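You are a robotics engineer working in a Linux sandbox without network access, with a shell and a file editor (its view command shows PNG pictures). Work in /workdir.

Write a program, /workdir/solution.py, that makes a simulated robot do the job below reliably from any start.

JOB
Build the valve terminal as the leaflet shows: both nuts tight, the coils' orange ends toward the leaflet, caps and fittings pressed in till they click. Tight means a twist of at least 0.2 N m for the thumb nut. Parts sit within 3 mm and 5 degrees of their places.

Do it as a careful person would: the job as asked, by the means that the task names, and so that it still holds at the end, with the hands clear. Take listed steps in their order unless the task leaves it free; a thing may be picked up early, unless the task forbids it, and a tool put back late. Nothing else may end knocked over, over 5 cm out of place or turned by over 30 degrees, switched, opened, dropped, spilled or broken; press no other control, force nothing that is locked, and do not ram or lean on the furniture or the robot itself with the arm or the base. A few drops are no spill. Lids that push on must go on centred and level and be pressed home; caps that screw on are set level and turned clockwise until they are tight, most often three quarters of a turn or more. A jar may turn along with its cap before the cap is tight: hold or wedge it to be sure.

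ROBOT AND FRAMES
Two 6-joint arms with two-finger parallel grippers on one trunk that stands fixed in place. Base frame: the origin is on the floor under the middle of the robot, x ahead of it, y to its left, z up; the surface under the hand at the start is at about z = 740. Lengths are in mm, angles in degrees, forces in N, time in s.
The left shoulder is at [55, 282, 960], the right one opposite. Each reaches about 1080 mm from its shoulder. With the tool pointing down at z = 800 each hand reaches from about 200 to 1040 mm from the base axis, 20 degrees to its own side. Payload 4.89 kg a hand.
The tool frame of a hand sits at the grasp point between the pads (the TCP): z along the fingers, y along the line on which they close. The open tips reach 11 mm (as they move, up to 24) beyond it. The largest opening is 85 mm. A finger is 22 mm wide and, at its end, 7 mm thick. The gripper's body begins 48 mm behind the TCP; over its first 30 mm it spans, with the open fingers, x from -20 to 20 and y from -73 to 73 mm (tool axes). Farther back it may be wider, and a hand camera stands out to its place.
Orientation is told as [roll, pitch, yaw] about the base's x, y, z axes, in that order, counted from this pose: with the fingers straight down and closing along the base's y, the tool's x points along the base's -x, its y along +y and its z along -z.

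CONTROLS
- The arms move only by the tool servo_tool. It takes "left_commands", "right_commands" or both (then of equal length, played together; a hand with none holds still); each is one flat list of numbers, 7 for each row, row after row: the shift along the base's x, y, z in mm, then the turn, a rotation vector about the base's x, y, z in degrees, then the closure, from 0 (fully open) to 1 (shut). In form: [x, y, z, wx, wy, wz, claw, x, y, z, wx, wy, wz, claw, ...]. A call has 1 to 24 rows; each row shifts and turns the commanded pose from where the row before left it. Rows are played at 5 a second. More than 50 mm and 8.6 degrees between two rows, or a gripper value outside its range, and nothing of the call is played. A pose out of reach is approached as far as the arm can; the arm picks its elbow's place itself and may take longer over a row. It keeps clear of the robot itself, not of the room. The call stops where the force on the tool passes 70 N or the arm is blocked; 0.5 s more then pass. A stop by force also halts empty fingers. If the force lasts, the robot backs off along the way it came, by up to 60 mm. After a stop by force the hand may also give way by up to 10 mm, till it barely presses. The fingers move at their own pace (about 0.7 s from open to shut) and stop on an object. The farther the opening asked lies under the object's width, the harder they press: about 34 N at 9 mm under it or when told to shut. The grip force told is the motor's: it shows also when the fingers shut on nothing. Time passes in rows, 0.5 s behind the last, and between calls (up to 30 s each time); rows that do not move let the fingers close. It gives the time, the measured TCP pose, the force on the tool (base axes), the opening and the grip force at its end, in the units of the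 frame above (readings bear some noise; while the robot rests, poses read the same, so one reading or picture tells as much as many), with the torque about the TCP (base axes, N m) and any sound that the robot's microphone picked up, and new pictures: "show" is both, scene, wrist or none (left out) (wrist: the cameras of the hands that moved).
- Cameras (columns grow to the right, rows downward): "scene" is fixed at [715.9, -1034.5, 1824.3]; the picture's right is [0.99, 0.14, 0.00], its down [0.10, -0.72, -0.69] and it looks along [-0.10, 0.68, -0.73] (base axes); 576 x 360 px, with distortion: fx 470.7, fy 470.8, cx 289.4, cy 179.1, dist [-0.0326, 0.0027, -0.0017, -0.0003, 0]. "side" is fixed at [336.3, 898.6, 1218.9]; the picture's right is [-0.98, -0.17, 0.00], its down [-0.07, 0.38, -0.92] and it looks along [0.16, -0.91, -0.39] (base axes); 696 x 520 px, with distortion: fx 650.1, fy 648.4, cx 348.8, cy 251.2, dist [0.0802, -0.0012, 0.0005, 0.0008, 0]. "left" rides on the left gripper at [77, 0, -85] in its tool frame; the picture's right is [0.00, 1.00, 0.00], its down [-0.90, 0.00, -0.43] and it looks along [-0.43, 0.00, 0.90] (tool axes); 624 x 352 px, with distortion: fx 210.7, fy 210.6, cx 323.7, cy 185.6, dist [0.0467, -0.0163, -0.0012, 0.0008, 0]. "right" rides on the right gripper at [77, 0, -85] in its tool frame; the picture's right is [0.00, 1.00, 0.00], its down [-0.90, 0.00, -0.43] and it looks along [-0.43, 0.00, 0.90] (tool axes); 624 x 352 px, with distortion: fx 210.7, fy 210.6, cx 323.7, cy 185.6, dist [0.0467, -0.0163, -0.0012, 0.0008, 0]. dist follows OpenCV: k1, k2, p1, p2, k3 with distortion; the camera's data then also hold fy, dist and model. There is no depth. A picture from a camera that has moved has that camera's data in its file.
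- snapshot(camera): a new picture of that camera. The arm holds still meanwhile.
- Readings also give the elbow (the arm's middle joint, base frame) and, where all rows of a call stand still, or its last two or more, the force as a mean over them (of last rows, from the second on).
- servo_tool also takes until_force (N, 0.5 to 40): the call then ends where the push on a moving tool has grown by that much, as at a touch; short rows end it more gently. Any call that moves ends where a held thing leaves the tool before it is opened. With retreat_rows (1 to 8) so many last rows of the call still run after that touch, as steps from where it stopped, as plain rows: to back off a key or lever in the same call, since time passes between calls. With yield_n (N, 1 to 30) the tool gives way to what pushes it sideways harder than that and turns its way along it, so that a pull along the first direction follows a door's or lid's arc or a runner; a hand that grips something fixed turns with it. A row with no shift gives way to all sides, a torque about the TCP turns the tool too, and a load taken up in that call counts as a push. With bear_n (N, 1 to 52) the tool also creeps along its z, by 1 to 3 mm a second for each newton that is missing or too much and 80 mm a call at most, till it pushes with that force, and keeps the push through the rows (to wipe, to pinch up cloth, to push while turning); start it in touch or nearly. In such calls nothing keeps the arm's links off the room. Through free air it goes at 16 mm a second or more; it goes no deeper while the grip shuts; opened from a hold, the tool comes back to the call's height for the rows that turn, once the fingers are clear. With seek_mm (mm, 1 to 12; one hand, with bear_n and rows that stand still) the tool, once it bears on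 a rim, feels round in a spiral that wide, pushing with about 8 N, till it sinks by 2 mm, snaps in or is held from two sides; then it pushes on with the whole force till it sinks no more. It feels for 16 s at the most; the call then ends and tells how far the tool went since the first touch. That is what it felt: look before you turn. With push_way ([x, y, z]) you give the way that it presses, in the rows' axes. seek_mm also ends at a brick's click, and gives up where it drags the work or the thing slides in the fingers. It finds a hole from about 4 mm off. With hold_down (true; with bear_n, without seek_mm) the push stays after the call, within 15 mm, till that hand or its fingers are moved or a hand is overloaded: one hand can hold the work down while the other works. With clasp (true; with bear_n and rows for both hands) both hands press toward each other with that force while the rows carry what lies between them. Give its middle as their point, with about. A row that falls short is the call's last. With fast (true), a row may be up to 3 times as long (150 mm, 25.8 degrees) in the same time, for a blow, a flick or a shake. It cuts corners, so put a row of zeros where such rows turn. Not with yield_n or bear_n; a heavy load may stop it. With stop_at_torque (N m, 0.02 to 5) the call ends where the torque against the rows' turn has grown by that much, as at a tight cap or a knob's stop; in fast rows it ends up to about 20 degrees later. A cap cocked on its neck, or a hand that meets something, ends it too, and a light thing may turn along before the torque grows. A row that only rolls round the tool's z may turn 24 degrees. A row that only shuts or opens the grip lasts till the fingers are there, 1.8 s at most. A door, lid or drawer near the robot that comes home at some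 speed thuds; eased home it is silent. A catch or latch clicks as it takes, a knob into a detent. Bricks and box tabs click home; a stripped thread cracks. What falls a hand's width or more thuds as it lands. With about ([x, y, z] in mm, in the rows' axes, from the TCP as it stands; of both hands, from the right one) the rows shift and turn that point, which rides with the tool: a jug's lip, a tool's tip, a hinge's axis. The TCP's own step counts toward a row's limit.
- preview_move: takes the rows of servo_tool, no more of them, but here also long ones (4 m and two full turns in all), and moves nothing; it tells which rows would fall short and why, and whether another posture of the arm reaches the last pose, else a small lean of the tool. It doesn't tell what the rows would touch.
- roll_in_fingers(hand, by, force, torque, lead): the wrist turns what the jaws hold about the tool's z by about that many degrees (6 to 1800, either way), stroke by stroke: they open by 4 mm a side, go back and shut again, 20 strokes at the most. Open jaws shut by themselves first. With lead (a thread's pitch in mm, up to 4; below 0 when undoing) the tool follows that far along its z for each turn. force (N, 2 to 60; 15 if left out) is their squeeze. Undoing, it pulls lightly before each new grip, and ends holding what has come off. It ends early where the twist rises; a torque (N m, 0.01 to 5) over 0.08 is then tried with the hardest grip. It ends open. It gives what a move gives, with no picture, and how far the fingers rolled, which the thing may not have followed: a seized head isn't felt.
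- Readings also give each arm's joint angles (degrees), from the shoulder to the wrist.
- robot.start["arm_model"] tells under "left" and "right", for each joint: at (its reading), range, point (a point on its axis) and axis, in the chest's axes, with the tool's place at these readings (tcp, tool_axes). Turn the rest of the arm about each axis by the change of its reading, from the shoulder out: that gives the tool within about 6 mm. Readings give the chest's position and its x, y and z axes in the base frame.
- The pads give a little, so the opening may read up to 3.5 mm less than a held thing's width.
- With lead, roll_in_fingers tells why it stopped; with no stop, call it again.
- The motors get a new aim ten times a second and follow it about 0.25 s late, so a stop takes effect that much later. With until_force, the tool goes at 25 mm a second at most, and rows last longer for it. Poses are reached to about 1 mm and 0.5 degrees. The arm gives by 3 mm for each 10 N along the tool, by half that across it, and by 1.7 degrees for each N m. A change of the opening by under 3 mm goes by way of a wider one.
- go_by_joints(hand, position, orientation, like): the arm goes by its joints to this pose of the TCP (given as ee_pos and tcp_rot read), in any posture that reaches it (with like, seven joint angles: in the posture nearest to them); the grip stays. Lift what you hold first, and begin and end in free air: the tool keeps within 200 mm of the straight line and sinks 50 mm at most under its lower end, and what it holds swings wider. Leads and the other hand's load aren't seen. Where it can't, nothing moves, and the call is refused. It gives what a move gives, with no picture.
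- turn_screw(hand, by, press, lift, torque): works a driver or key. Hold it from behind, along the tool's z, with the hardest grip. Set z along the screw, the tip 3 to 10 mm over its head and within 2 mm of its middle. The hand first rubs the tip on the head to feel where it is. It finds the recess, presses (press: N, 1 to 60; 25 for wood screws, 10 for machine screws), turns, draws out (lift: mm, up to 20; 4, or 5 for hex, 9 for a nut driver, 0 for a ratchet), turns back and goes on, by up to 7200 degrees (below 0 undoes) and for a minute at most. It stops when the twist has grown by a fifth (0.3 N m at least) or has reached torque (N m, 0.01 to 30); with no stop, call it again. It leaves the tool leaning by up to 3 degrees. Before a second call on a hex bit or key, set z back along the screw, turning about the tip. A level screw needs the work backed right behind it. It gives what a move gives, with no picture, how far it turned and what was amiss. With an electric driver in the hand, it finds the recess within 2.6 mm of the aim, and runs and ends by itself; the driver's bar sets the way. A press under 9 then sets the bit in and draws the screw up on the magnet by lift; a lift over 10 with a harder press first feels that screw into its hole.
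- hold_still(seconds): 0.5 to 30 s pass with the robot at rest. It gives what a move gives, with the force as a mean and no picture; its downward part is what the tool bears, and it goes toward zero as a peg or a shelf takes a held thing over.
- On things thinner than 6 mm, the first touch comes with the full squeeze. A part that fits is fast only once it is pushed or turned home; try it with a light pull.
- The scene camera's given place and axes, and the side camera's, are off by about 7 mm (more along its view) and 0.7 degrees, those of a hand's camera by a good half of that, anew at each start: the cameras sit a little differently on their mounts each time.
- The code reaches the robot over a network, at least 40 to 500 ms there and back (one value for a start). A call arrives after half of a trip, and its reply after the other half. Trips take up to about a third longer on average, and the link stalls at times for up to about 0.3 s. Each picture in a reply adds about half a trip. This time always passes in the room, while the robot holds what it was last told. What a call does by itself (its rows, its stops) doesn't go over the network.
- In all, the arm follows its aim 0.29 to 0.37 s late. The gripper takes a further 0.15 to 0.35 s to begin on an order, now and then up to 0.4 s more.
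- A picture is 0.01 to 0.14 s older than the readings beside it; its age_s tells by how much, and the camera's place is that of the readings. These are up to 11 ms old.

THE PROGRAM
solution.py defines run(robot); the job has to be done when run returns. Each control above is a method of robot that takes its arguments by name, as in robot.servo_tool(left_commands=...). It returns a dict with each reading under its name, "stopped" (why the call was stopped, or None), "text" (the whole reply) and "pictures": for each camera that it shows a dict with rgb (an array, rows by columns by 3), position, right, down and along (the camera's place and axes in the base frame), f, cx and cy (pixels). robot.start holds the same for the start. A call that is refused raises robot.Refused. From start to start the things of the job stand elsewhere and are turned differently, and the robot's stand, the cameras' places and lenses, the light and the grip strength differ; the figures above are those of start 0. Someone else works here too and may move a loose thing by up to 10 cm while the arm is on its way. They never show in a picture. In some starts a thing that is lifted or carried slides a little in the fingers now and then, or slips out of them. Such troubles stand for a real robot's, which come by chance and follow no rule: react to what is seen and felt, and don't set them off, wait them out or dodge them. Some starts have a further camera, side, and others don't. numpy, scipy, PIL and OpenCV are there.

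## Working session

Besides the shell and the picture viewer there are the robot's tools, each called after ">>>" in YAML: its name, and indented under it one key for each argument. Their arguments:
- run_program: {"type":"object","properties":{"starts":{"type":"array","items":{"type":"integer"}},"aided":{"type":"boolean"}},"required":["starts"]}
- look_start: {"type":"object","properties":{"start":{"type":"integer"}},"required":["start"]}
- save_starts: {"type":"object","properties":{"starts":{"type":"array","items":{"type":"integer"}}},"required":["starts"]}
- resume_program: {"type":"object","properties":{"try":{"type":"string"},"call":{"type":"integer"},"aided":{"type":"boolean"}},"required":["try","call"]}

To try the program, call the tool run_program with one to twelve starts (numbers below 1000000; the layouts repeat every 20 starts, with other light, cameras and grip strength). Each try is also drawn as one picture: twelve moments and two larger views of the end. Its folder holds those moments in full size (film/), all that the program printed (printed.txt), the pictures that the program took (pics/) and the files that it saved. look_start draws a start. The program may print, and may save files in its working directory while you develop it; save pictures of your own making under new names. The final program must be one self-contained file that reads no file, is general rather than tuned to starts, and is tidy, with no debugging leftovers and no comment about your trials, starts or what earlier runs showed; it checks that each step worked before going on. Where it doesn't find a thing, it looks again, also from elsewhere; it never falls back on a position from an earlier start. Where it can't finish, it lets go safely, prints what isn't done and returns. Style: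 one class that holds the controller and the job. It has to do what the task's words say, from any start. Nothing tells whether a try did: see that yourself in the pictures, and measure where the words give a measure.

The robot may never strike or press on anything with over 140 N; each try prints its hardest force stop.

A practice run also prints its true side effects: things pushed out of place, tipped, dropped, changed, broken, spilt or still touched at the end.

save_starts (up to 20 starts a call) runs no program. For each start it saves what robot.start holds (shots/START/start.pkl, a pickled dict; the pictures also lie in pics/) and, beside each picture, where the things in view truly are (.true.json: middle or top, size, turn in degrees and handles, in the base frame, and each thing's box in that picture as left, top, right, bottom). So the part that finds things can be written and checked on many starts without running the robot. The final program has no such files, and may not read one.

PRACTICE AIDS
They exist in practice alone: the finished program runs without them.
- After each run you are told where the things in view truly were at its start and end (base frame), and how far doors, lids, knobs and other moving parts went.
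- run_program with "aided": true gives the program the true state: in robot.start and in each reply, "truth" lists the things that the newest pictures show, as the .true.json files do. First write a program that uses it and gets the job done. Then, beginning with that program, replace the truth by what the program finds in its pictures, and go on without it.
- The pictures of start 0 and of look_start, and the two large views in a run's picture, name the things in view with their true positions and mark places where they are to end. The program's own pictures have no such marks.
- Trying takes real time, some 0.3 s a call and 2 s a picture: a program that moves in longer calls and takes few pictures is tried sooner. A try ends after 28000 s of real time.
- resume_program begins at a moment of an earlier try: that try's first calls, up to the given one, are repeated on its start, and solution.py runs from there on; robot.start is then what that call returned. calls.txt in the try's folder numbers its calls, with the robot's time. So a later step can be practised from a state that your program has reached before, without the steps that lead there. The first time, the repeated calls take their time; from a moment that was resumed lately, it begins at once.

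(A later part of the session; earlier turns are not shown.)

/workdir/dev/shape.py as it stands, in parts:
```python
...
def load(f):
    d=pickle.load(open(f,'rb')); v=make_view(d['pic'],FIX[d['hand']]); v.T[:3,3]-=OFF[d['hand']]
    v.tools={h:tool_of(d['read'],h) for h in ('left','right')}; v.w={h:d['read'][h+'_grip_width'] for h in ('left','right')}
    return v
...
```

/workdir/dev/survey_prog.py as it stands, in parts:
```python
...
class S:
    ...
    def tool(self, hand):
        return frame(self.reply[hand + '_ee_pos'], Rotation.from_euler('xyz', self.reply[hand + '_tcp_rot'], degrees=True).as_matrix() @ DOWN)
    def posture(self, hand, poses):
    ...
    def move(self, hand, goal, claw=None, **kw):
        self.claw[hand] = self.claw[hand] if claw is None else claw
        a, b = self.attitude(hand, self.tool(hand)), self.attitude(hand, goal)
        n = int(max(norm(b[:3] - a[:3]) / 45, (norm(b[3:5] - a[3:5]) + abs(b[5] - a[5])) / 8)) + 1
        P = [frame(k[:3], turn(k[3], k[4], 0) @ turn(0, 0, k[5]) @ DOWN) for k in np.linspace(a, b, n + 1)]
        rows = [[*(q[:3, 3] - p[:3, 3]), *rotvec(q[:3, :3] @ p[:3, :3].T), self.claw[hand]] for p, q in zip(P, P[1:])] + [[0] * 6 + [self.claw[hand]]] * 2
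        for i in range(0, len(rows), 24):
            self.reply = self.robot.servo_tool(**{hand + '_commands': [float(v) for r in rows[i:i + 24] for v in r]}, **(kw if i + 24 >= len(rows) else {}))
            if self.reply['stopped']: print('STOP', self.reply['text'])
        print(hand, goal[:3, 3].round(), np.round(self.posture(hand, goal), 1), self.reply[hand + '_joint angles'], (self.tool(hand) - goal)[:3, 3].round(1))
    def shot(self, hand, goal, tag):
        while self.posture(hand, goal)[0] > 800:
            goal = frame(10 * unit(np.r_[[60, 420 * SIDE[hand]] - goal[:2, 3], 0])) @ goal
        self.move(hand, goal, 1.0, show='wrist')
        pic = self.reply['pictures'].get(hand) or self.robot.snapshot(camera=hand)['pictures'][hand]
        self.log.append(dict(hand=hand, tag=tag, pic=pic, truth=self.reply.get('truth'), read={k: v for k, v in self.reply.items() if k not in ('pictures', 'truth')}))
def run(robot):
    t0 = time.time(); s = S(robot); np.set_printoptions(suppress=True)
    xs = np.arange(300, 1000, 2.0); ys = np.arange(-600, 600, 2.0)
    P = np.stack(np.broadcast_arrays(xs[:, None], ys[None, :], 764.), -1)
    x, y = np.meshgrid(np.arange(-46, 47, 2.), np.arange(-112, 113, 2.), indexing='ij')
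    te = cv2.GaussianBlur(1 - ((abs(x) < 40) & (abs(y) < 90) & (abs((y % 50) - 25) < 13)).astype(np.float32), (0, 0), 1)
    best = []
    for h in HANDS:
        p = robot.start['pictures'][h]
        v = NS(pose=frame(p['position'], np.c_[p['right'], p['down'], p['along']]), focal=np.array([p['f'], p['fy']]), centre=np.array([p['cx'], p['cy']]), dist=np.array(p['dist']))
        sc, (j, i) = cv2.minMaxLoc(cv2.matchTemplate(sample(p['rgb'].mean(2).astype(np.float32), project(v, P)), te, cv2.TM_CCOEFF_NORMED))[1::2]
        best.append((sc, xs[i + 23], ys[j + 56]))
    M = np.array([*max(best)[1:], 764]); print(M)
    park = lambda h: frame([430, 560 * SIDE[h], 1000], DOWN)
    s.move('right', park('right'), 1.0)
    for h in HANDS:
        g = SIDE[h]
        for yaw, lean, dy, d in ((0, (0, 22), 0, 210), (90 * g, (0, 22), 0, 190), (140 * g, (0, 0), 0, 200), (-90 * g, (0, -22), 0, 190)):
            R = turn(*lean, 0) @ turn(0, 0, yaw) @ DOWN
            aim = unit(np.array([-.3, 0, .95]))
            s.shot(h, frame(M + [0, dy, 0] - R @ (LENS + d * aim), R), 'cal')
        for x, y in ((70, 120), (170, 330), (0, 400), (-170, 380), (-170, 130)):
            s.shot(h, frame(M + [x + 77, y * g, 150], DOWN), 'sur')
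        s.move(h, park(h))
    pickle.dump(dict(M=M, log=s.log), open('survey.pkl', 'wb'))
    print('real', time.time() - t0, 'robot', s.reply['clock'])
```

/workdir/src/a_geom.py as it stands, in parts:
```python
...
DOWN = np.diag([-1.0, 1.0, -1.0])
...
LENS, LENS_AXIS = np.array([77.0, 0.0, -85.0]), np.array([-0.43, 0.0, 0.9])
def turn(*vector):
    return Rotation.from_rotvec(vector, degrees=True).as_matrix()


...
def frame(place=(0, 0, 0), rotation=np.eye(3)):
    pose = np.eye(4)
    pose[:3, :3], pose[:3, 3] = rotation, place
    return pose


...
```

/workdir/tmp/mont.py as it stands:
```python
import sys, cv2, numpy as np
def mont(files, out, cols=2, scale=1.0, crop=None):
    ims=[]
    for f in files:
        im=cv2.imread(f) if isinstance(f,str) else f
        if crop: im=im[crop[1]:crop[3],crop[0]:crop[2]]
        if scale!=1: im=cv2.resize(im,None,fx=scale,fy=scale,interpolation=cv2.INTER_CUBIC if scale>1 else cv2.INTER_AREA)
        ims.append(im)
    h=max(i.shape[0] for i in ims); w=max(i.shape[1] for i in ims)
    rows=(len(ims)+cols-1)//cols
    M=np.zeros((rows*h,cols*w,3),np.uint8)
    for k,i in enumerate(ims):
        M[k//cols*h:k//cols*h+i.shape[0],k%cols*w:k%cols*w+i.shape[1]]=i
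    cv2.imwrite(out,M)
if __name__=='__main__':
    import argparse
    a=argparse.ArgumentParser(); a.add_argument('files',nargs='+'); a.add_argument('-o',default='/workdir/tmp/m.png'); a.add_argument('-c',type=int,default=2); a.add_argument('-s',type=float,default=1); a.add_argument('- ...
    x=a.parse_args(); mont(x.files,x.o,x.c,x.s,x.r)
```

```bash
cd /workdir
python3 - <<'E'
import sys,pickle; sys.path.insert(0,'tmp')
from mont import mont
d=pickle.load(open('runs/010_start1/survey.pkl','rb'))
mont([l['pic']['rgb'][:,:,::-1] for l in d['log']],'tmp/a.png',3,1)
print({k:v for k,v in d['log'][0]['pic'].items() if k!='rgb'})
E
```

```text
{'position': array([567.6, -59.3, 974.5]), 'right': array([ 0.0055,  1.    , -0.0013]), 'down': array([ 0.9979, -0.0055,  0.0653]), 'along': array([ 0.0653, -0.0017, -0.9979]), 'f': 210.7, 'cx': 323.7, 'cy': 185.6, 'fy': 210.6, 'dist': array([ 0.0467, -0.0163, -0.0012,  0.0008,  0.    ]), 'model': 'radial', 'age_s': 0.084}
```

View /workdir/tmp/a.png

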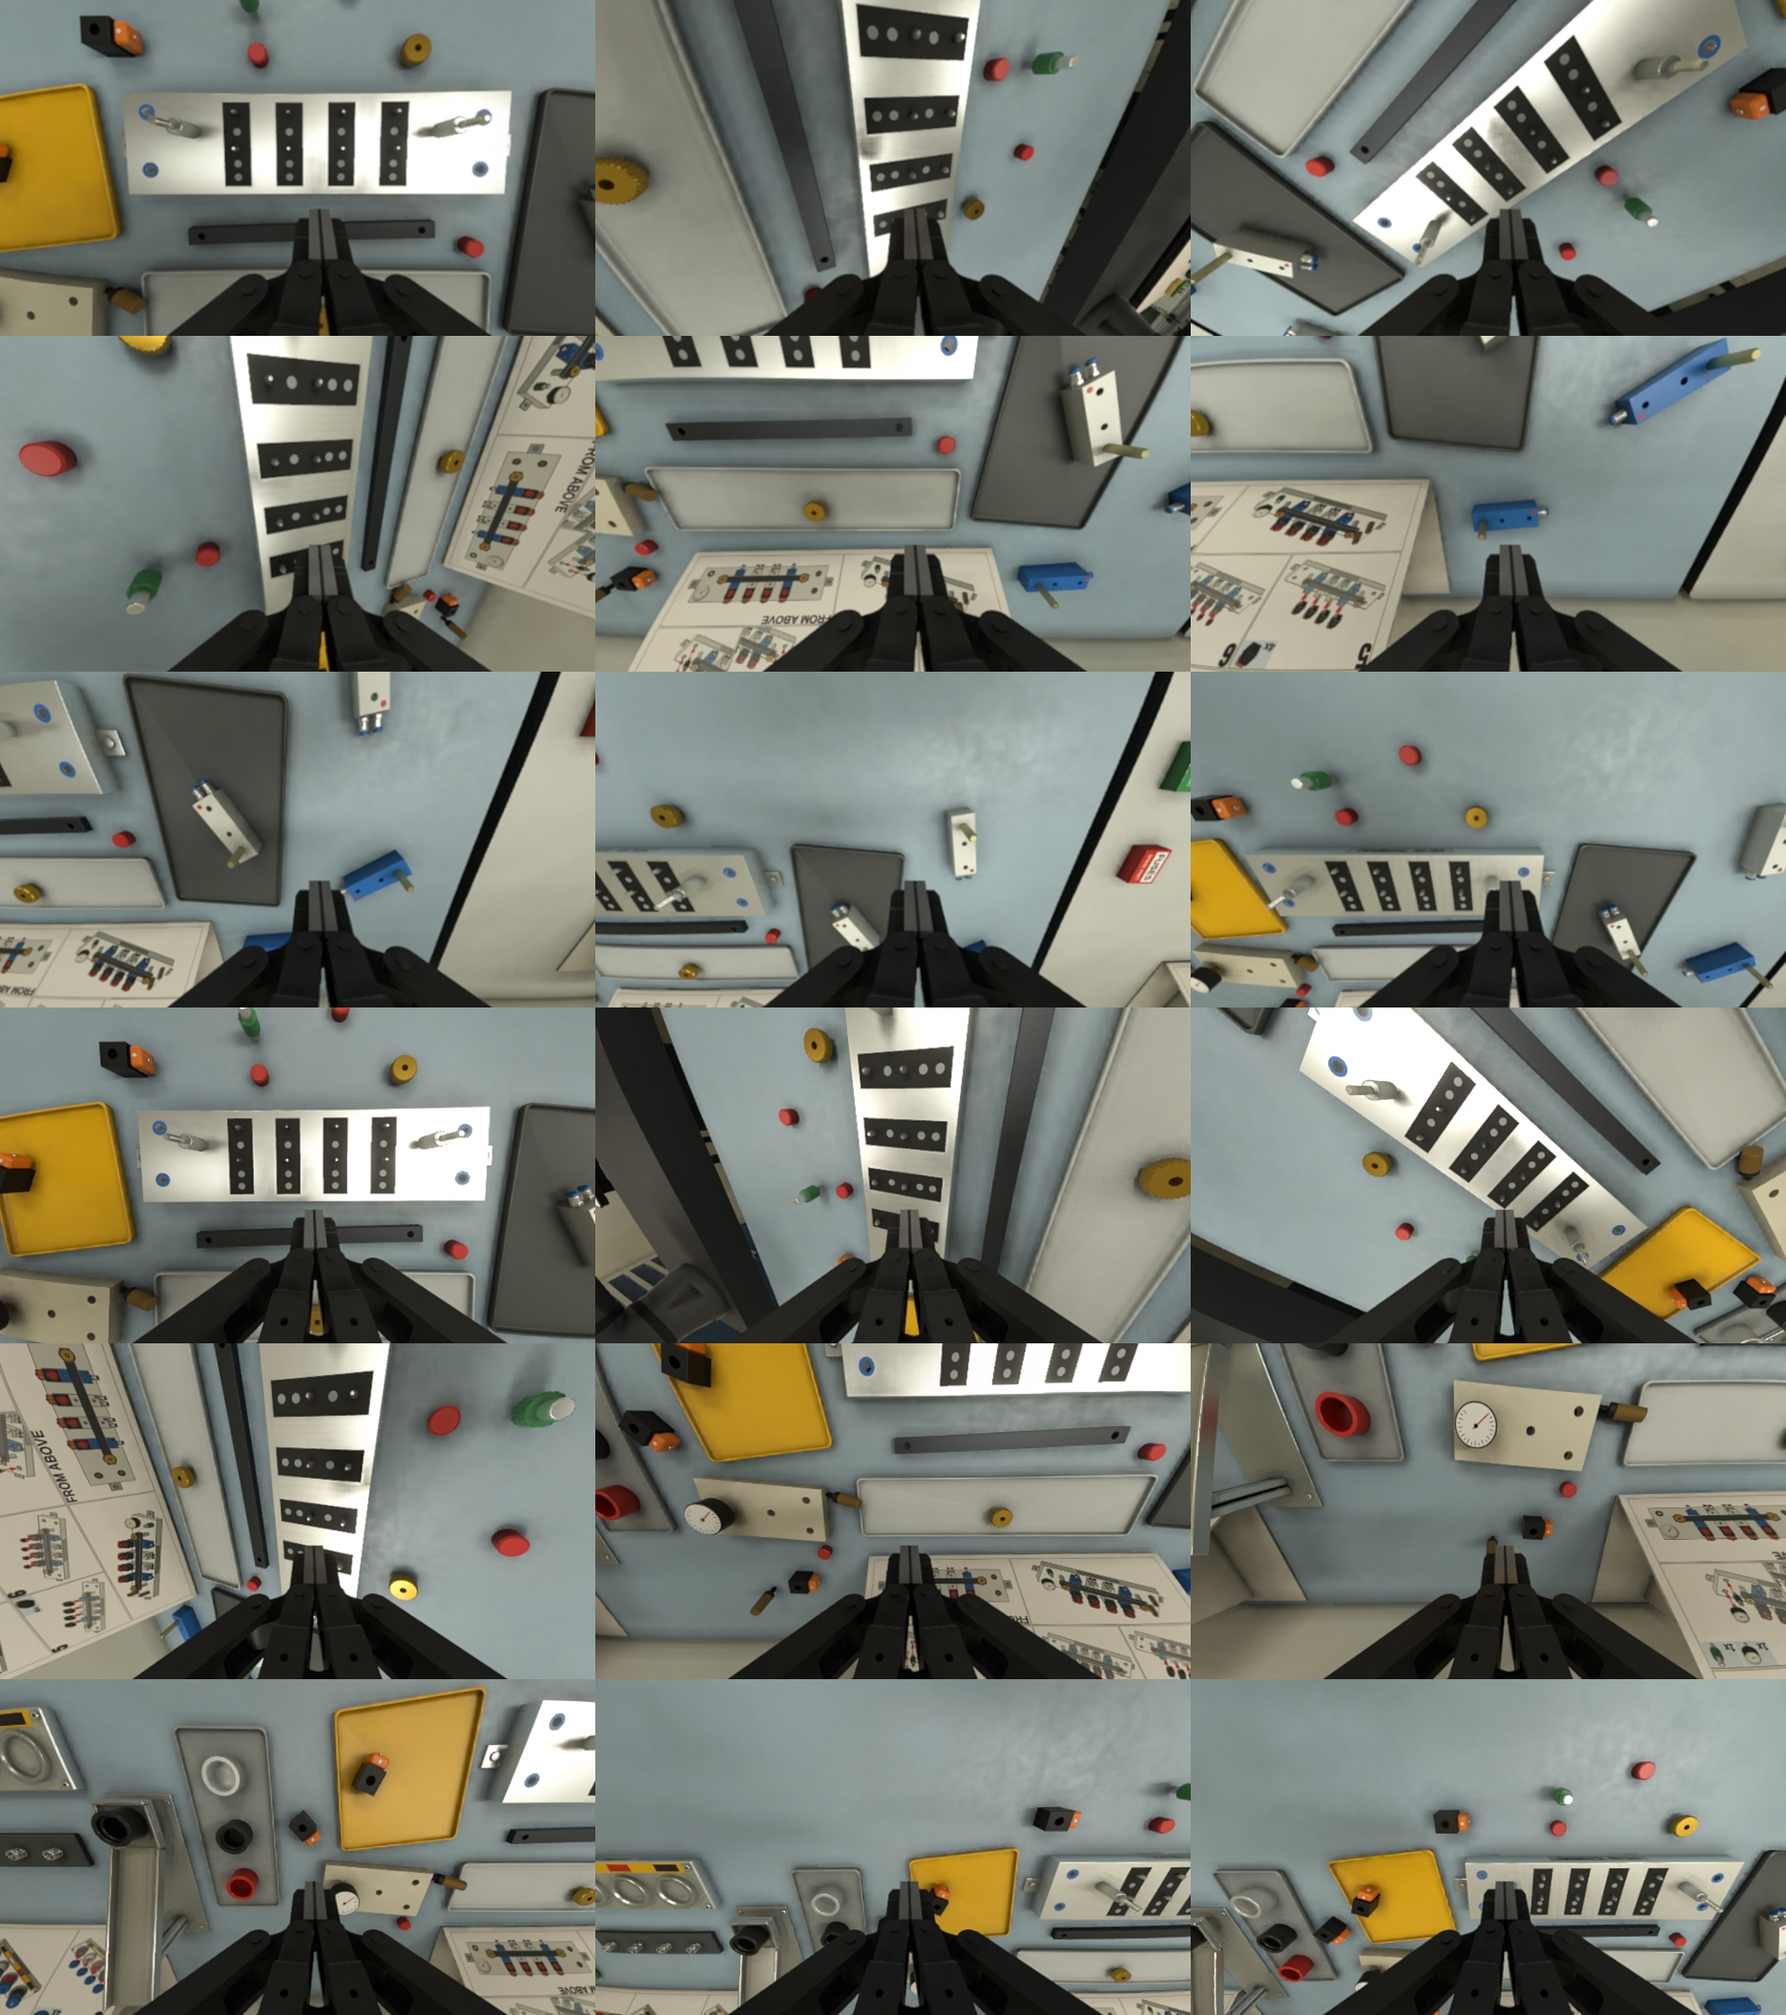

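```bash
cd /workdir; python3 - <<'E'
s=open('dev/survey_prog.py').read()
s=s.replace("        print(hand, goal[:3, 3].round(), np.round(self.posture(hand, goal), 1), self.reply[hand + '_joint angles'], (self.tool(hand) - goal)[:3, 3].round(1))\n","")
s=s.replace("""((0, (0, 22), 0, 210), (90 * g, (0, 22), 0, 190), (140 * g, (0, 0), 0, 200), (-90 * g, (0, -22), 0, 190))""","""((0, (0, 22), 0, 220), (80 * g, (0, 15), 0, 215), (130 * g, (0, 0), 0, 210), (-90 * g, (0, -20), 0, 215))""")
s=s.replace("""        for x, y in ((70, 120), (170, 330), (0, 400), (-170, 380), (-170, 130)):
            s.shot(h, frame(M + [x + 77, y * g, 150], DOWN), 'sur')""","""        for x, y, lean in ((60, 120, 0), (190, 270, -12), (190, 410, -12), (10, 380, 0), (-140, 370, 0), (-140, 130, 0)):
            R = turn(0, lean, 0) @ DOWN
            s.shot(h, frame(M + [x, y * g, 235] - R @ LENS, R), 'sur')""")
s=s.replace("; print(M)","").replace("    print('real', time.time() - t0, 'robot', s.reply['clock'])\n","")
open('dev/survey_prog.py','w').write(s)
E
cat src/a_geom.py dev/survey_prog.py > solution.py
```

```text
(no output)
```

>>> run_program:
  starts: [1,2,6,9,10,12,13,14,17,19]
  aided: true

```text
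start 1: the program ran to its end; ended at 79 s after 25 calls; force stops 0; side effects: none; picture: runs/011_start1/film.png
truly, at the start (base frame, mm): blue solenoid valve middle [707.0, 420.0, 772.0], turned 33.0 degrees; solenoid coil middle [446.0, -253.0, 753.0], turned 0.0 degrees; white solenoid valve middle [628.0, 242.0, 776.0], turned -61.0 degrees; solenoid coil middle [564.0, -391.0, 757.0], turned 66.0 degrees; white solenoid valve middle [490.0, 389.0, 772.0], turned 100.0 degrees; solenoid coil middle [629.0, -464.0, 753.0], turned -51.0 degrees; blue solenoid valve middle [840.0, 279.0, 772.0], turned -174.0 degrees; solenoid coil middle [846.0, -341.0, 753.0], turned -4.0 degrees; clamp bar middle [640.0, -64.0, 745.0], turned -88.0 degrees; red coil cap middle [391.0, -28.0, 747.0], turned 90.0 degrees; red coil cap middle [655.0, 105.0, 747.0], turned -3.0 degrees; red coil cap middle [458.0, -117.0, 747.0], turned -152.0 degrees; red coil cap middle [794.0, -304.0, 747.0], turned -94.0 degrees; thumb nut middle [734.0, -55.0, 751.0], turned 126.0 degrees; thumb nut middle [456.0, 38.0, 747.0], turned 138.0 degrees; exhaust silencer middle [708.0, -264.0, 751.0], turned 126.0 degrees
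truly, at the end (base frame, mm): blue solenoid valve middle [707.0, 420.0, 772.0], turned 33.0 degrees; solenoid coil middle [446.0, -253.0, 753.0], turned 0.0 degrees; white solenoid valve middle [628.0, 242.0, 776.0], turned -61.0 degrees; solenoid coil middle [564.0, -391.0, 757.0], turned 66.0 degrees; white solenoid valve middle [490.0, 389.0, 772.0], turned 100.0 degrees; solenoid coil middle [629.0, -464.0, 753.0], turned -51.0 degrees; blue solenoid valve middle [840.0, 279.0, 772.0], turned -174.0 degrees; solenoid coil middle [846.0, -341.0, 753.0], turned -4.0 degrees; clamp bar middle [640.0, -64.0, 745.0], turned -88.0 degrees; red coil cap middle [391.0, -28.0, 747.0], turned 90.0 degrees; red coil cap middle [655.0, 105.0, 747.0], turned -3.0 degrees; red coil cap middle [458.0, -117.0, 747.0], turned -152.0 degrees; red coil cap middle [794.0, -304.0, 747.0], turned -94.0 degrees; thumb nut middle [734.0, -55.0, 751.0], turned 126.0 degrees; thumb nut middle [456.0, 38.0, 747.0], turned 138.0 degrees; exhaust silencer middle [708.0, -264.0, 751.0], turned 126.0 degrees

start 2: the program ran to its end; ended at 79 s after 25 calls; force stops 0; side effects: none; picture: runs/011_start2/film.png
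truly, at the start (base frame, mm): blue solenoid valve middle [689.0, 324.0, 772.0], turned 83.0 degrees; solenoid coil middle [624.0, -365.0, 755.0], turned 24.0 degrees; white solenoid valve middle [717.0, 32.0, 772.0], turned -126.0 degrees; solenoid coil middle [518.0, -507.0, 753.0], turned 54.0 degrees; white solenoid valve middle [798.0, 178.0, 776.0], turned -90.0 degrees; solenoid coil middle [421.0, -317.0, 753.0], turned 79.0 degrees; blue solenoid valve middle [689.0, 110.0, 776.0], turned -88.0 degrees; solenoid coil middle [538.0, -605.0, 753.0], turned -82.0 degrees; clamp bar middle [712.0, -194.0, 745.0], turned 90.0 degrees; red coil cap middle [927.0, 99.0, 747.0], turned -132.0 degrees; red coil cap middle [846.0, -23.0, 751.0], turned -73.0 degrees; red coil cap middle [547.0, -58.0, 747.0], turned 96.0 degrees; red coil cap middle [554.0, -322.0, 747.0], turned -135.0 degrees; thumb nut middle [956.0, -441.0, 747.0], turned -157.0 degrees; thumb nut middle [839.0, -189.0, 751.0], turned -93.0 degrees; exhaust silencer middle [697.0, -357.0, 765.0], turned -38.0 degrees
truly, at the end (base frame, mm): blue solenoid valve middle [689.0, 324.0, 772.0], turned 83.0 degrees; solenoid coil middle [624.0, -365.0, 755.0], turned 24.0 degrees; white solenoid valve middle [717.0, 32.0, 772.0], turned -126.0 degrees; solenoid coil middle [518.0, -507.0, 753.0], turned 54.0 degrees; white solenoid valve middle [798.0, 178.0, 776.0], turned -90.0 degrees; solenoid coil middle [421.0, -317.0, 753.0], turned 79.0 degrees; blue solenoid valve middle [689.0, 110.0, 776.0], turned -88.0 degrees; solenoid coil middle [538.0, -605.0, 753.0], turned -82.0 degrees; clamp bar middle [712.0, -194.0, 745.0], turned 90.0 degrees; red coil cap middle [927.0, 99.0, 747.0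], turned -132.0 degrees; red coil cap middle [846.0, -23.0, 751.0], turned -73.0 degrees; red coil cap middle [547.0, -58.0, 747.0], turned 96.0 degrees; red coil cap middle [554.0, -322.0, 747.0], turned -135.0 degrees; thumb nut middle [956.0, -441.0, 747.0], turned -157.0 degrees; thumb nut middle [839.0, -189.0, 751.0], turned -93.0 degrees; exhaust silencer middle [697.0, -357.0, 765.0], turned -38.0 degrees

start 6: the program ran to its end; ended at 72 s after 25 calls; force stops 0; side effects: none; picture: runs/011_start6/film.png
truly, at the start (base frame, mm): blue solenoid valve middle [929.0, 257.0, 772.0], turned 110.0 degrees; solenoid coil middle [433.0, -355.0, 753.0], turned -102.0 degrees; white solenoid valve middle [497.0, 304.0, 776.0], turned -123.0 degrees; solenoid coil middle [631.0, -266.0, 753.0], turned -149.0 degrees; white solenoid valve middle [631.0, 296.0, 776.0], turned -123.0 degrees; solenoid coil middle [500.0, -444.0, 753.0], turned -130.0 degrees; blue solenoid valve middle [595.0, 240.0, 776.0], turned -123.0 degrees; solenoid coil middle [588.0, -333.0, 757.0], turned -40.0 degrees; clamp bar middle [684.0, -22.0, 745.0], turned -90.0 degrees; red coil cap middle [731.0, 116.0, 751.0], turned 52.0 degrees; red coil cap middle [523.0, -147.0, 747.0], turned 165.0 degrees; red coil cap middle [733.0, 70.0, 751.0], turned 52.0 degrees; red coil cap middle [408.0, -152.0, 747.0], turned -50.0 degrees; thumb nut middle [675.0, -216.0, 747.0], turned 91.0 degrees; thumb nut middle [738.0, -256.0, 747.0], turned 79.0 degrees; exhaust silencer middle [944.0, -331.0, 765.0], turned 134.0 degrees
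truly, at the end (base frame, mm): blue solenoid valve middle [929.0, 257.0, 772.0], turned 110.0 degrees; solenoid coil middle [433.0, -355.0, 753.0], turned -102.0 degrees; white solenoid valve middle [497.0, 304.0, 776.0], turned -123.0 degrees; solenoid coil middle [631.0, -266.0, 753.0], turned -149.0 degrees; white solenoid valve middle [631.0, 296.0, 776.0], turned -123.0 degrees; solenoid coil middle [500.0, -444.0, 753.0], turned -130.0 degrees; blue solenoid valve middle [595.0, 240.0, 776.0], turned -123.0 degrees; solenoid coil middle [588.0, -333.0, 757.0], turned -40.0 degrees; clamp bar middle [684.0, -22.0, 745.0], turned -90.0 degrees; red coil cap middle [731.0, 116.0, 751.0], turned 52.0 degrees; red coil cap middle [523.0, -147.0, 747.0], turned 165.0 degrees; red coil cap middle [733.0, 70.0, 751.0], turned 52.0 degrees; red coil cap middle [408.0, -152.0, 747.0], turned -50.0 degrees; thumb nut middle [675.0, -216.0, 747.0], turned 91.0 degrees; thumb nut middle [738.0, -256.0, 747.0], turned 79.0 degrees; exhaust silencer middle [944.0, -331.0, 765.0], turned 134.0 degrees

start 9: the program ran to its end; ended at 87 s after 25 calls; force stops 0; side effects: none; picture: runs/011_start9/film.png
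truly, at the start (base frame, mm): blue solenoid valve middle [975.0, 106.0, 772.0], turned -178.0 degrees; solenoid coil middle [569.0, -580.0, 753.0], turned 49.0 degrees; white solenoid valve middle [686.0, 167.0, 776.0], turned 141.0 degrees; solenoid coil middle [496.0, -133.0, 753.0], turned 177.0 degrees; white solenoid valve middle [733.0, 315.0, 772.0], turned -76.0 degrees; solenoid coil middle [677.0, -474.0, 757.0], turned 79.0 degrees; blue solenoid valve middle [832.0, 138.0, 776.0], turned -22.0 degrees; solenoid coil middle [733.0, -478.0, 757.0], turned -73.0 degrees; clamp bar middle [739.0, -117.0, 745.0], turned 93.0 degrees; red coil cap middle [561.0, -21.0, 747.0], turned -158.0 degrees; red coil cap middle [793.0, -100.0, 751.0], turned 21.0 degrees; red coil cap middle [557.0, -69.0, 747.0], turned 54.0 degrees; red coil cap middle [551.0, -149.0, 747.0], turned -131.0 degrees; thumb nut middle [934.0, -478.0, 747.0], turned -96.0 degrees; thumb nut middle [955.0, -583.0, 747.0], turned -180.0 degrees; exhaust silencer middle [762.0, -573.0, 765.0], turned -130.0 degrees
truly, at the end (base frame, mm): blue solenoid valve middle [975.0, 106.0, 772.0], turned -178.0 degrees; solenoid coil middle [569.0, -580.0, 753.0], turned 49.0 degrees; white solenoid valve middle [686.0, 167.0, 776.0], turned 141.0 degrees; solenoid coil middle [496.0, -133.0, 753.0], turned 177.0 degrees; white solenoid valve middle [733.0, 315.0, 772.0], turned -76.0 degrees; solenoid coil middle [677.0, -474.0, 757.0], turned 79.0 degrees; blue solenoid valve middle [832.0, 138.0, 776.0], turned -22.0 degrees; solenoid coil middle [733.0, -478.0, 757.0], turned -73.0 degrees; clamp bar middle [739.0, -117.0, 745.0], turned 93.0 degrees; red coil cap middle [561.0, -21.0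, 747.0], turned -158.0 degrees; red coil cap middle [793.0, -100.0, 751.0], turned 21.0 degrees; red coil cap middle [557.0, -69.0, 747.0], turned 54.0 degrees; red coil cap middle [551.0, -149.0, 747.0], turned -131.0 degrees; thumb nut middle [934.0, -478.0, 747.0], turned -96.0 degrees; thumb nut middle [955.0, -583.0, 747.0], turned -180.0 degrees; exhaust silencer middle [762.0, -573.0, 765.0], turned -130.0 degrees

start 10: the program ran to its end; ended at 81 s after 25 calls; force stops 0; side effects: none; picture: runs/011_start10/film.png
truly, at the start (base frame, mm): blue solenoid valve middle [604.0, 217.0, 776.0], turned 90.0 degrees; solenoid coil middle [597.0, -402.0, 757.0], turned 120.0 degrees; white solenoid valve middle [404.0, 77.0, 772.0], turned 63.0 degrees; solenoid coil middle [677.0, -459.0, 757.0], turned -119.0 degrees; white solenoid valve middle [563.0, 371.0, 772.0], turned 97.0 degrees; solenoid coil middle [661.0, -395.0, 757.0], turned 34.0 degrees; blue solenoid valve middle [730.0, 154.0, 776.0], turned 137.0 degrees; solenoid coil middle [445.0, -187.0, 753.0], turned 0.0 degrees; clamp bar middle [666.0, -101.0, 745.0], turned -94.0 degrees; red coil cap middle [892.0, 161.0, 747.0], turned -154.0 degrees; red coil cap middle [439.0, -16.0, 747.0], turned 29.0 degrees; red coil cap middle [678.0, 61.0, 747.0], turned 47.0 degrees; red coil cap middle [781.0, -207.0, 751.0], turned -106.0 degrees; thumb nut middle [595.0, -328.0, 747.0], turned -146.0 degrees; thumb nut middle [370.0, -143.0, 747.0], turned -169.0 degrees; exhaust silencer middle [365.0, -396.0, 765.0], turned -114.0 degrees
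truly, at the end (base frame, mm): blue solenoid valve middle [604.0, 217.0, 776.0], turned 90.0 degrees; solenoid coil middle [597.0, -402.0, 757.0], turned 120.0 degrees; white solenoid valve middle [404.0, 77.0, 772.0], turned 63.0 degrees; solenoid coil middle [677.0, -459.0, 757.0], turned -119.0 degrees; white solenoid valve middle [563.0, 371.0, 772.0], turned 97.0 degrees; solenoid coil middle [661.0, -395.0, 757.0], turned 34.0 degrees; blue solenoid valve middle [730.0, 154.0, 776.0], turned 137.0 degrees; solenoid coil middle [445.0, -187.0, 753.0], turned 0.0 degrees; clamp bar middle [666.0, -101.0, 745.0], turned -94.0 degrees; red coil cap middle [892.0, 161.0, 747.0], turned -154.0 degrees; red coil cap middle [439.0, -16.0, 747.0], turned 29.0 degrees; red coil cap middle [678.0, 61.0, 747.0], turned 47.0 degrees; red coil cap middle [781.0, -207.0, 751.0], turned -106.0 degrees; thumb nut middle [595.0, -328.0, 747.0], turned -146.0 degrees; thumb nut middle [370.0, -143.0, 747.0], turned -169.0 degrees; exhaust silencer middle [365.0, -396.0, 765.0], turned -114.0 degrees

start 12: the program ran to its end; ended at 75 s after 25 calls; force stops 0; side effects: none; picture: runs/011_start12/film.png
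truly, at the start (base frame, mm): blue solenoid valve middle [544.0, 382.0, 772.0], turned -81.0 degrees; solenoid coil middle [408.0, -214.0, 753.0], turned 91.0 degrees; white solenoid valve middle [708.0, 222.0, 776.0], turned -98.0 degrees; solenoid coil middle [527.0, -36.0, 753.0], turned -99.0 degrees; white solenoid valve middle [905.0, 328.0, 772.0], turned -159.0 degrees; solenoid coil middle [908.0, -357.0, 753.0], turned 90.0 degrees; blue solenoid valve middle [643.0, 384.0, 772.0], turned 149.0 degrees; solenoid coil middle [492.0, -295.0, 753.0], turned 21.0 degrees; clamp bar middle [686.0, -93.0, 745.0], turned -88.0 degrees; red coil cap middle [742.0, -78.0, 751.0], turned 28.0 degrees; red coil cap middle [776.0, -163.0, 751.0], turned -78.0 degrees; red coil cap middle [502.0, 138.0, 747.0], turned -18.0 degrees; red coil cap middle [840.0, -310.0, 747.0], turned -178.0 degrees; thumb nut middle [661.0, 93.0, 747.0], turned -32.0 degrees; thumb nut middle [523.0, -125.0, 747.0], turned 107.0 degrees; exhaust silencer middle [525.0, -245.0, 748.0], turned 69.0 degrees
truly, at the end (base frame, mm): blue solenoid valve middle [544.0, 382.0, 772.0], turned -81.0 degrees; solenoid coil middle [408.0, -214.0, 753.0], turned 91.0 degrees; white solenoid valve middle [708.0, 222.0, 776.0], turned -98.0 degrees; solenoid coil middle [527.0, -36.0, 753.0], turned -99.0 degrees; white solenoid valve middle [905.0, 328.0, 772.0], turned -159.0 degrees; solenoid coil middle [908.0, -357.0, 753.0], turned 90.0 degrees; blue solenoid valve middle [643.0, 384.0, 772.0], turned 149.0 degrees; solenoid coil middle [492.0, -295.0, 753.0], turned 21.0 degrees; clamp bar middle [686.0, -93.0, 745.0], turned -88.0 degrees; red coil cap middle [742.0, -78.0, 751.0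], turned 28.0 degrees; red coil cap middle [776.0, -163.0, 751.0], turned -78.0 degrees; red coil cap middle [502.0, 138.0, 747.0], turned -18.0 degrees; red coil cap middle [840.0, -310.0, 747.0], turned -178.0 degrees; thumb nut middle [661.0, 93.0, 747.0], turned -32.0 degrees; thumb nut middle [523.0, -125.0, 747.0], turned 107.0 degrees; exhaust silencer middle [525.0, -245.0, 748.0], turned 69.0 degrees

start 13: the program ran to its end; ended at 73 s after 25 calls; force stops 0; side effects: none; picture: runs/011_start13/film.png
truly, at the start (base frame, mm): blue solenoid valve middle [692.0, 239.0, 776.0], turned -42.0 degrees; solenoid coil middle [543.0, -144.0, 753.0], turned 108.0 degrees; white solenoid valve middle [791.0, 388.0, 772.0], turned 3.0 degrees; solenoid coil middle [692.0, -467.0, 753.0], turned 78.0 degrees; white solenoid valve middle [964.0, 231.0, 772.0], turned 63.0 degrees; solenoid coil middle [482.0, -283.0, 753.0], turned -99.0 degrees; blue solenoid valve middle [623.0, 399.0, 772.0], turned -18.0 degrees; solenoid coil middle [554.0, -69.0, 753.0], turned 155.0 degrees; clamp bar middle [738.0, -65.0, 745.0], turned -89.0 degrees; red coil cap middle [895.0, 172.0, 747.0], turned -6.0 degrees; red coil cap middle [723.0, 138.0, 747.0], turned -12.0 degrees; red coil cap middle [729.0, -234.0, 747.0], turned -30.0 degrees; red coil cap middle [829.0, 68.0, 751.0], turned 26.0 degrees; thumb nut middle [495.0, -36.0, 747.0], turned 98.0 degrees; thumb nut middle [928.0, -355.0, 747.0], turned -133.0 degrees; exhaust silencer middle [707.0, -139.0, 765.0], turned -169.0 degrees
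truly, at the end (base frame, mm): blue solenoid valve middle [692.0, 239.0, 776.0], turned -42.0 degrees; solenoid coil middle [543.0, -144.0, 753.0], turned 108.0 degrees; white solenoid valve middle [791.0, 388.0, 772.0], turned 3.0 degrees; solenoid coil middle [692.0, -467.0, 753.0], turned 78.0 degrees; white solenoid valve middle [964.0, 231.0, 772.0], turned 63.0 degrees; solenoid coil middle [482.0, -283.0, 753.0], turned -99.0 degrees; blue solenoid valve middle [623.0, 399.0, 772.0], turned -18.0 degrees; solenoid coil middle [554.0, -69.0, 753.0], turned 155.0 degrees; clamp bar middle [738.0, -65.0, 745.0], turned -89.0 degrees; red coil cap middle [895.0, 172.0, 747.0], turned -6.0 degrees; red coil cap middle [723.0, 138.0, 747.0], turned -12.0 degrees; red coil cap middle [729.0, -234.0, 747.0], turned -30.0 degrees; red coil cap middle [829.0, 68.0, 751.0], turned 26.0 degrees; thumb nut middle [495.0, -36.0, 747.0], turned 98.0 degrees; thumb nut middle [928.0, -355.0, 747.0], turned -133.0 degrees; exhaust silencer middle [707.0, -139.0, 765.0], turned -169.0 degrees

start 14: the program ran to its end; ended at 84 s after 25 calls; force stops 0; side effects: none; picture: runs/011_start14/film.png
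truly, at the start (base frame, mm): blue solenoid valve middle [433.0, 34.0, 772.0], turned -68.0 degrees; solenoid coil middle [496.0, -85.0, 753.0], turned 11.0 degrees; white solenoid valve middle [638.0, 324.0, 776.0], turned 176.0 degrees; solenoid coil middle [622.0, -368.0, 757.0], turned 17.0 degrees; white solenoid valve middle [775.0, 418.0, 772.0], turned 147.0 degrees; solenoid coil middle [441.0, -334.0, 753.0], turned -87.0 degrees; blue solenoid valve middle [569.0, 439.0, 772.0], turned 133.0 degrees; solenoid coil middle [414.0, -195.0, 753.0], turned 0.0 degrees; clamp bar middle [673.0, -10.0, 745.0], turned -89.0 degrees; red coil cap middle [554.0, 187.0, 747.0], turned -145.0 degrees; red coil cap middle [778.0, 1.0, 751.0], turned 121.0 degrees; red coil cap middle [664.0, 151.0, 747.0], turned -46.0 degrees; red coil cap middle [791.0, -186.0, 751.0], turned 176.0 degrees; thumb nut middle [787.0, -38.0, 751.0], turned 174.0 degrees; thumb nut middle [914.0, -304.0, 747.0], turned -24.0 degrees; exhaust silencer middle [534.0, -155.0, 765.0], turned -4.0 degrees
truly, at the end (base frame, mm): blue solenoid valve middle [433.0, 34.0, 772.0], turned -68.0 degrees; solenoid coil middle [496.0, -85.0, 753.0], turned 11.0 degrees; white solenoid valve middle [638.0, 324.0, 776.0], turned 176.0 degrees; solenoid coil middle [622.0, -368.0, 757.0], turned 17.0 degrees; white solenoid valve middle [775.0, 418.0, 772.0], turned 147.0 degrees; solenoid coil middle [441.0, -334.0, 753.0], turned -87.0 degrees; blue solenoid valve middle [569.0, 439.0, 772.0], turned 133.0 degrees; solenoid coil middle [414.0, -195.0, 753.0], turned 0.0 degrees; clamp bar middle [673.0, -10.0, 745.0], turned -89.0 degrees; red coil cap middle [554.0, 187.0, 747.0], turned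 -145.0 degrees; red coil cap middle [778.0, 1.0, 751.0], turned 121.0 degrees; red coil cap middle [664.0, 151.0, 747.0], turned -46.0 degrees; red coil cap middle [791.0, -186.0, 751.0], turned 176.0 degrees; thumb nut middle [787.0, -38.0, 751.0], turned 174.0 degrees; thumb nut middle [914.0, -304.0, 747.0], turned -24.0 degrees; exhaust silencer middle [534.0, -155.0, 765.0], turned -4.0 degrees

start 17: the program ran to its end; ended at 84 s after 25 calls; force stops 0; side effects: none; picture: runs/011_start17/film.png
truly, at the start (base frame, mm): blue solenoid valve middle [728.0, 321.0, 772.0], turned 110.0 degrees; solenoid coil middle [408.0, -378.0, 753.0], turned -17.0 degrees; white solenoid valve middle [458.0, -11.0, 772.0], turned -121.0 degrees; solenoid coil middle [500.0, -254.0, 753.0], turned -18.0 degrees; white solenoid valve middle [589.0, 191.0, 776.0], turned -46.0 degrees; solenoid coil middle [664.0, -473.0, 757.0], turned -91.0 degrees; blue solenoid valve middle [706.0, 150.0, 776.0], turned -94.0 degrees; solenoid coil middle [487.0, -92.0, 753.0], turned -11.0 degrees; clamp bar middle [675.0, -89.0, 745.0], turned -87.0 degrees; red coil cap middle [511.0, 307.0, 747.0], turned -142.0 degrees; red coil cap middle [834.0, 138.0, 747.0], turned -156.0 degrees; red coil cap middle [537.0, 4.0, 747.0], turned 150.0 degrees; red coil cap middle [688.0, -268.0, 747.0], turned 153.0 degrees; thumb nut middle [732.0, -84.0, 752.0], turned 166.0 degrees; thumb nut middle [788.0, -308.0, 747.0], turned 93.0 degrees; exhaust silencer middle [929.0, -381.0, 765.0], turned -170.0 degrees
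truly, at the end (base frame, mm): blue solenoid valve middle [728.0, 321.0, 772.0], turned 110.0 degrees; solenoid coil middle [408.0, -378.0, 753.0], turned -17.0 degrees; white solenoid valve middle [458.0, -11.0, 772.0], turned -121.0 degrees; solenoid coil middle [500.0, -254.0, 753.0], turned -18.0 degrees; white solenoid valve middle [589.0, 191.0, 776.0], turned -46.0 degrees; solenoid coil middle [664.0, -473.0, 757.0], turned -91.0 degrees; blue solenoid valve middle [706.0, 150.0, 776.0], turned -94.0 degrees; solenoid coil middle [487.0, -92.0, 753.0], turned -11.0 degrees; clamp bar middle [675.0, -89.0, 745.0], turned -87.0 degrees; red coil cap middle [511.0, 307.0, 747.0], turned -142.0 degrees; red coil cap middle [834.0, 138.0, 747.0], turned -156.0 degrees; red coil cap middle [537.0, 4.0, 747.0], turned 150.0 degrees; red coil cap middle [688.0, -268.0, 747.0], turned 153.0 degrees; thumb nut middle [732.0, -84.0, 752.0], turned 166.0 degrees; thumb nut middle [788.0, -308.0, 747.0], turned 93.0 degrees; exhaust silencer middle [929.0, -381.0, 765.0], turned -170.0 degrees

start 19: the program ran to its end; ended at 77 s after 25 calls; force stops 0; side effects: none; picture: runs/011_start19/film.png
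truly, at the start (base frame, mm): blue solenoid valve middle [662.0, 331.0, 772.0], turned 88.0 degrees; solenoid coil middle [453.0, -209.0, 753.0], turned 66.0 degrees; white solenoid valve middle [629.0, 159.0, 776.0], turned -91.0 degrees; solenoid coil middle [429.0, -456.0, 753.0], turned 30.0 degrees; white solenoid valve middle [656.0, 229.0, 776.0], turned -70.0 degrees; solenoid coil middle [677.0, -429.0, 757.0], turned -104.0 degrees; blue solenoid valve middle [806.0, 324.0, 772.0], turned 54.0 degrees; solenoid coil middle [493.0, -398.0, 753.0], turned -103.0 degrees; clamp bar middle [676.0, -119.0, 745.0], turned -88.0 degrees; red coil cap middle [493.0, 53.0, 747.0], turned 22.0 degrees; red coil cap middle [650.0, -303.0, 747.0], turned 123.0 degrees; red coil cap middle [457.0, -107.0, 747.0], turned -51.0 degrees; red coil cap middle [773.0, -44.0, 751.0], turned -156.0 degrees; thumb nut middle [797.0, -303.0, 749.0], turned 120.0 degrees; thumb nut middle [779.0, -183.0, 751.0], turned -152.0 degrees; exhaust silencer middle [866.0, -402.0, 765.0], turned -40.0 degrees
truly, at the end (base frame, mm): blue solenoid valve middle [662.0, 331.0, 772.0], turned 88.0 degrees; solenoid coil middle [453.0, -209.0, 753.0], turned 66.0 degrees; white solenoid valve middle [629.0, 159.0, 776.0], turned -91.0 degrees; solenoid coil middle [429.0, -456.0, 753.0], turned 30.0 degrees; white solenoid valve middle [656.0, 229.0, 776.0], turned -70.0 degrees; solenoid coil middle [677.0, -429.0, 757.0], turned -104.0 degrees; blue solenoid valve middle [806.0, 324.0, 772.0], turned 54.0 degrees; solenoid coil middle [493.0, -398.0, 753.0], turned -103.0 degrees; clamp bar middle [676.0, -119.0, 745.0], turned -88.0 degrees; red coil cap middle [493.0, 53.0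, 747.0], turned 22.0 degrees; red coil cap middle [650.0, -303.0, 747.0], turned 123.0 degrees; red coil cap middle [457.0, -107.0, 747.0], turned -51.0 degrees; red coil cap middle [773.0, -44.0, 751.0], turned -156.0 degrees; thumb nut middle [797.0, -303.0, 749.0], turned 120.0 degrees; thumb nut middle [779.0, -183.0, 751.0], turned -152.0 degrees; exhaust silencer middle [866.0, -402.0, 765.0], turned -40.0 degrees
```

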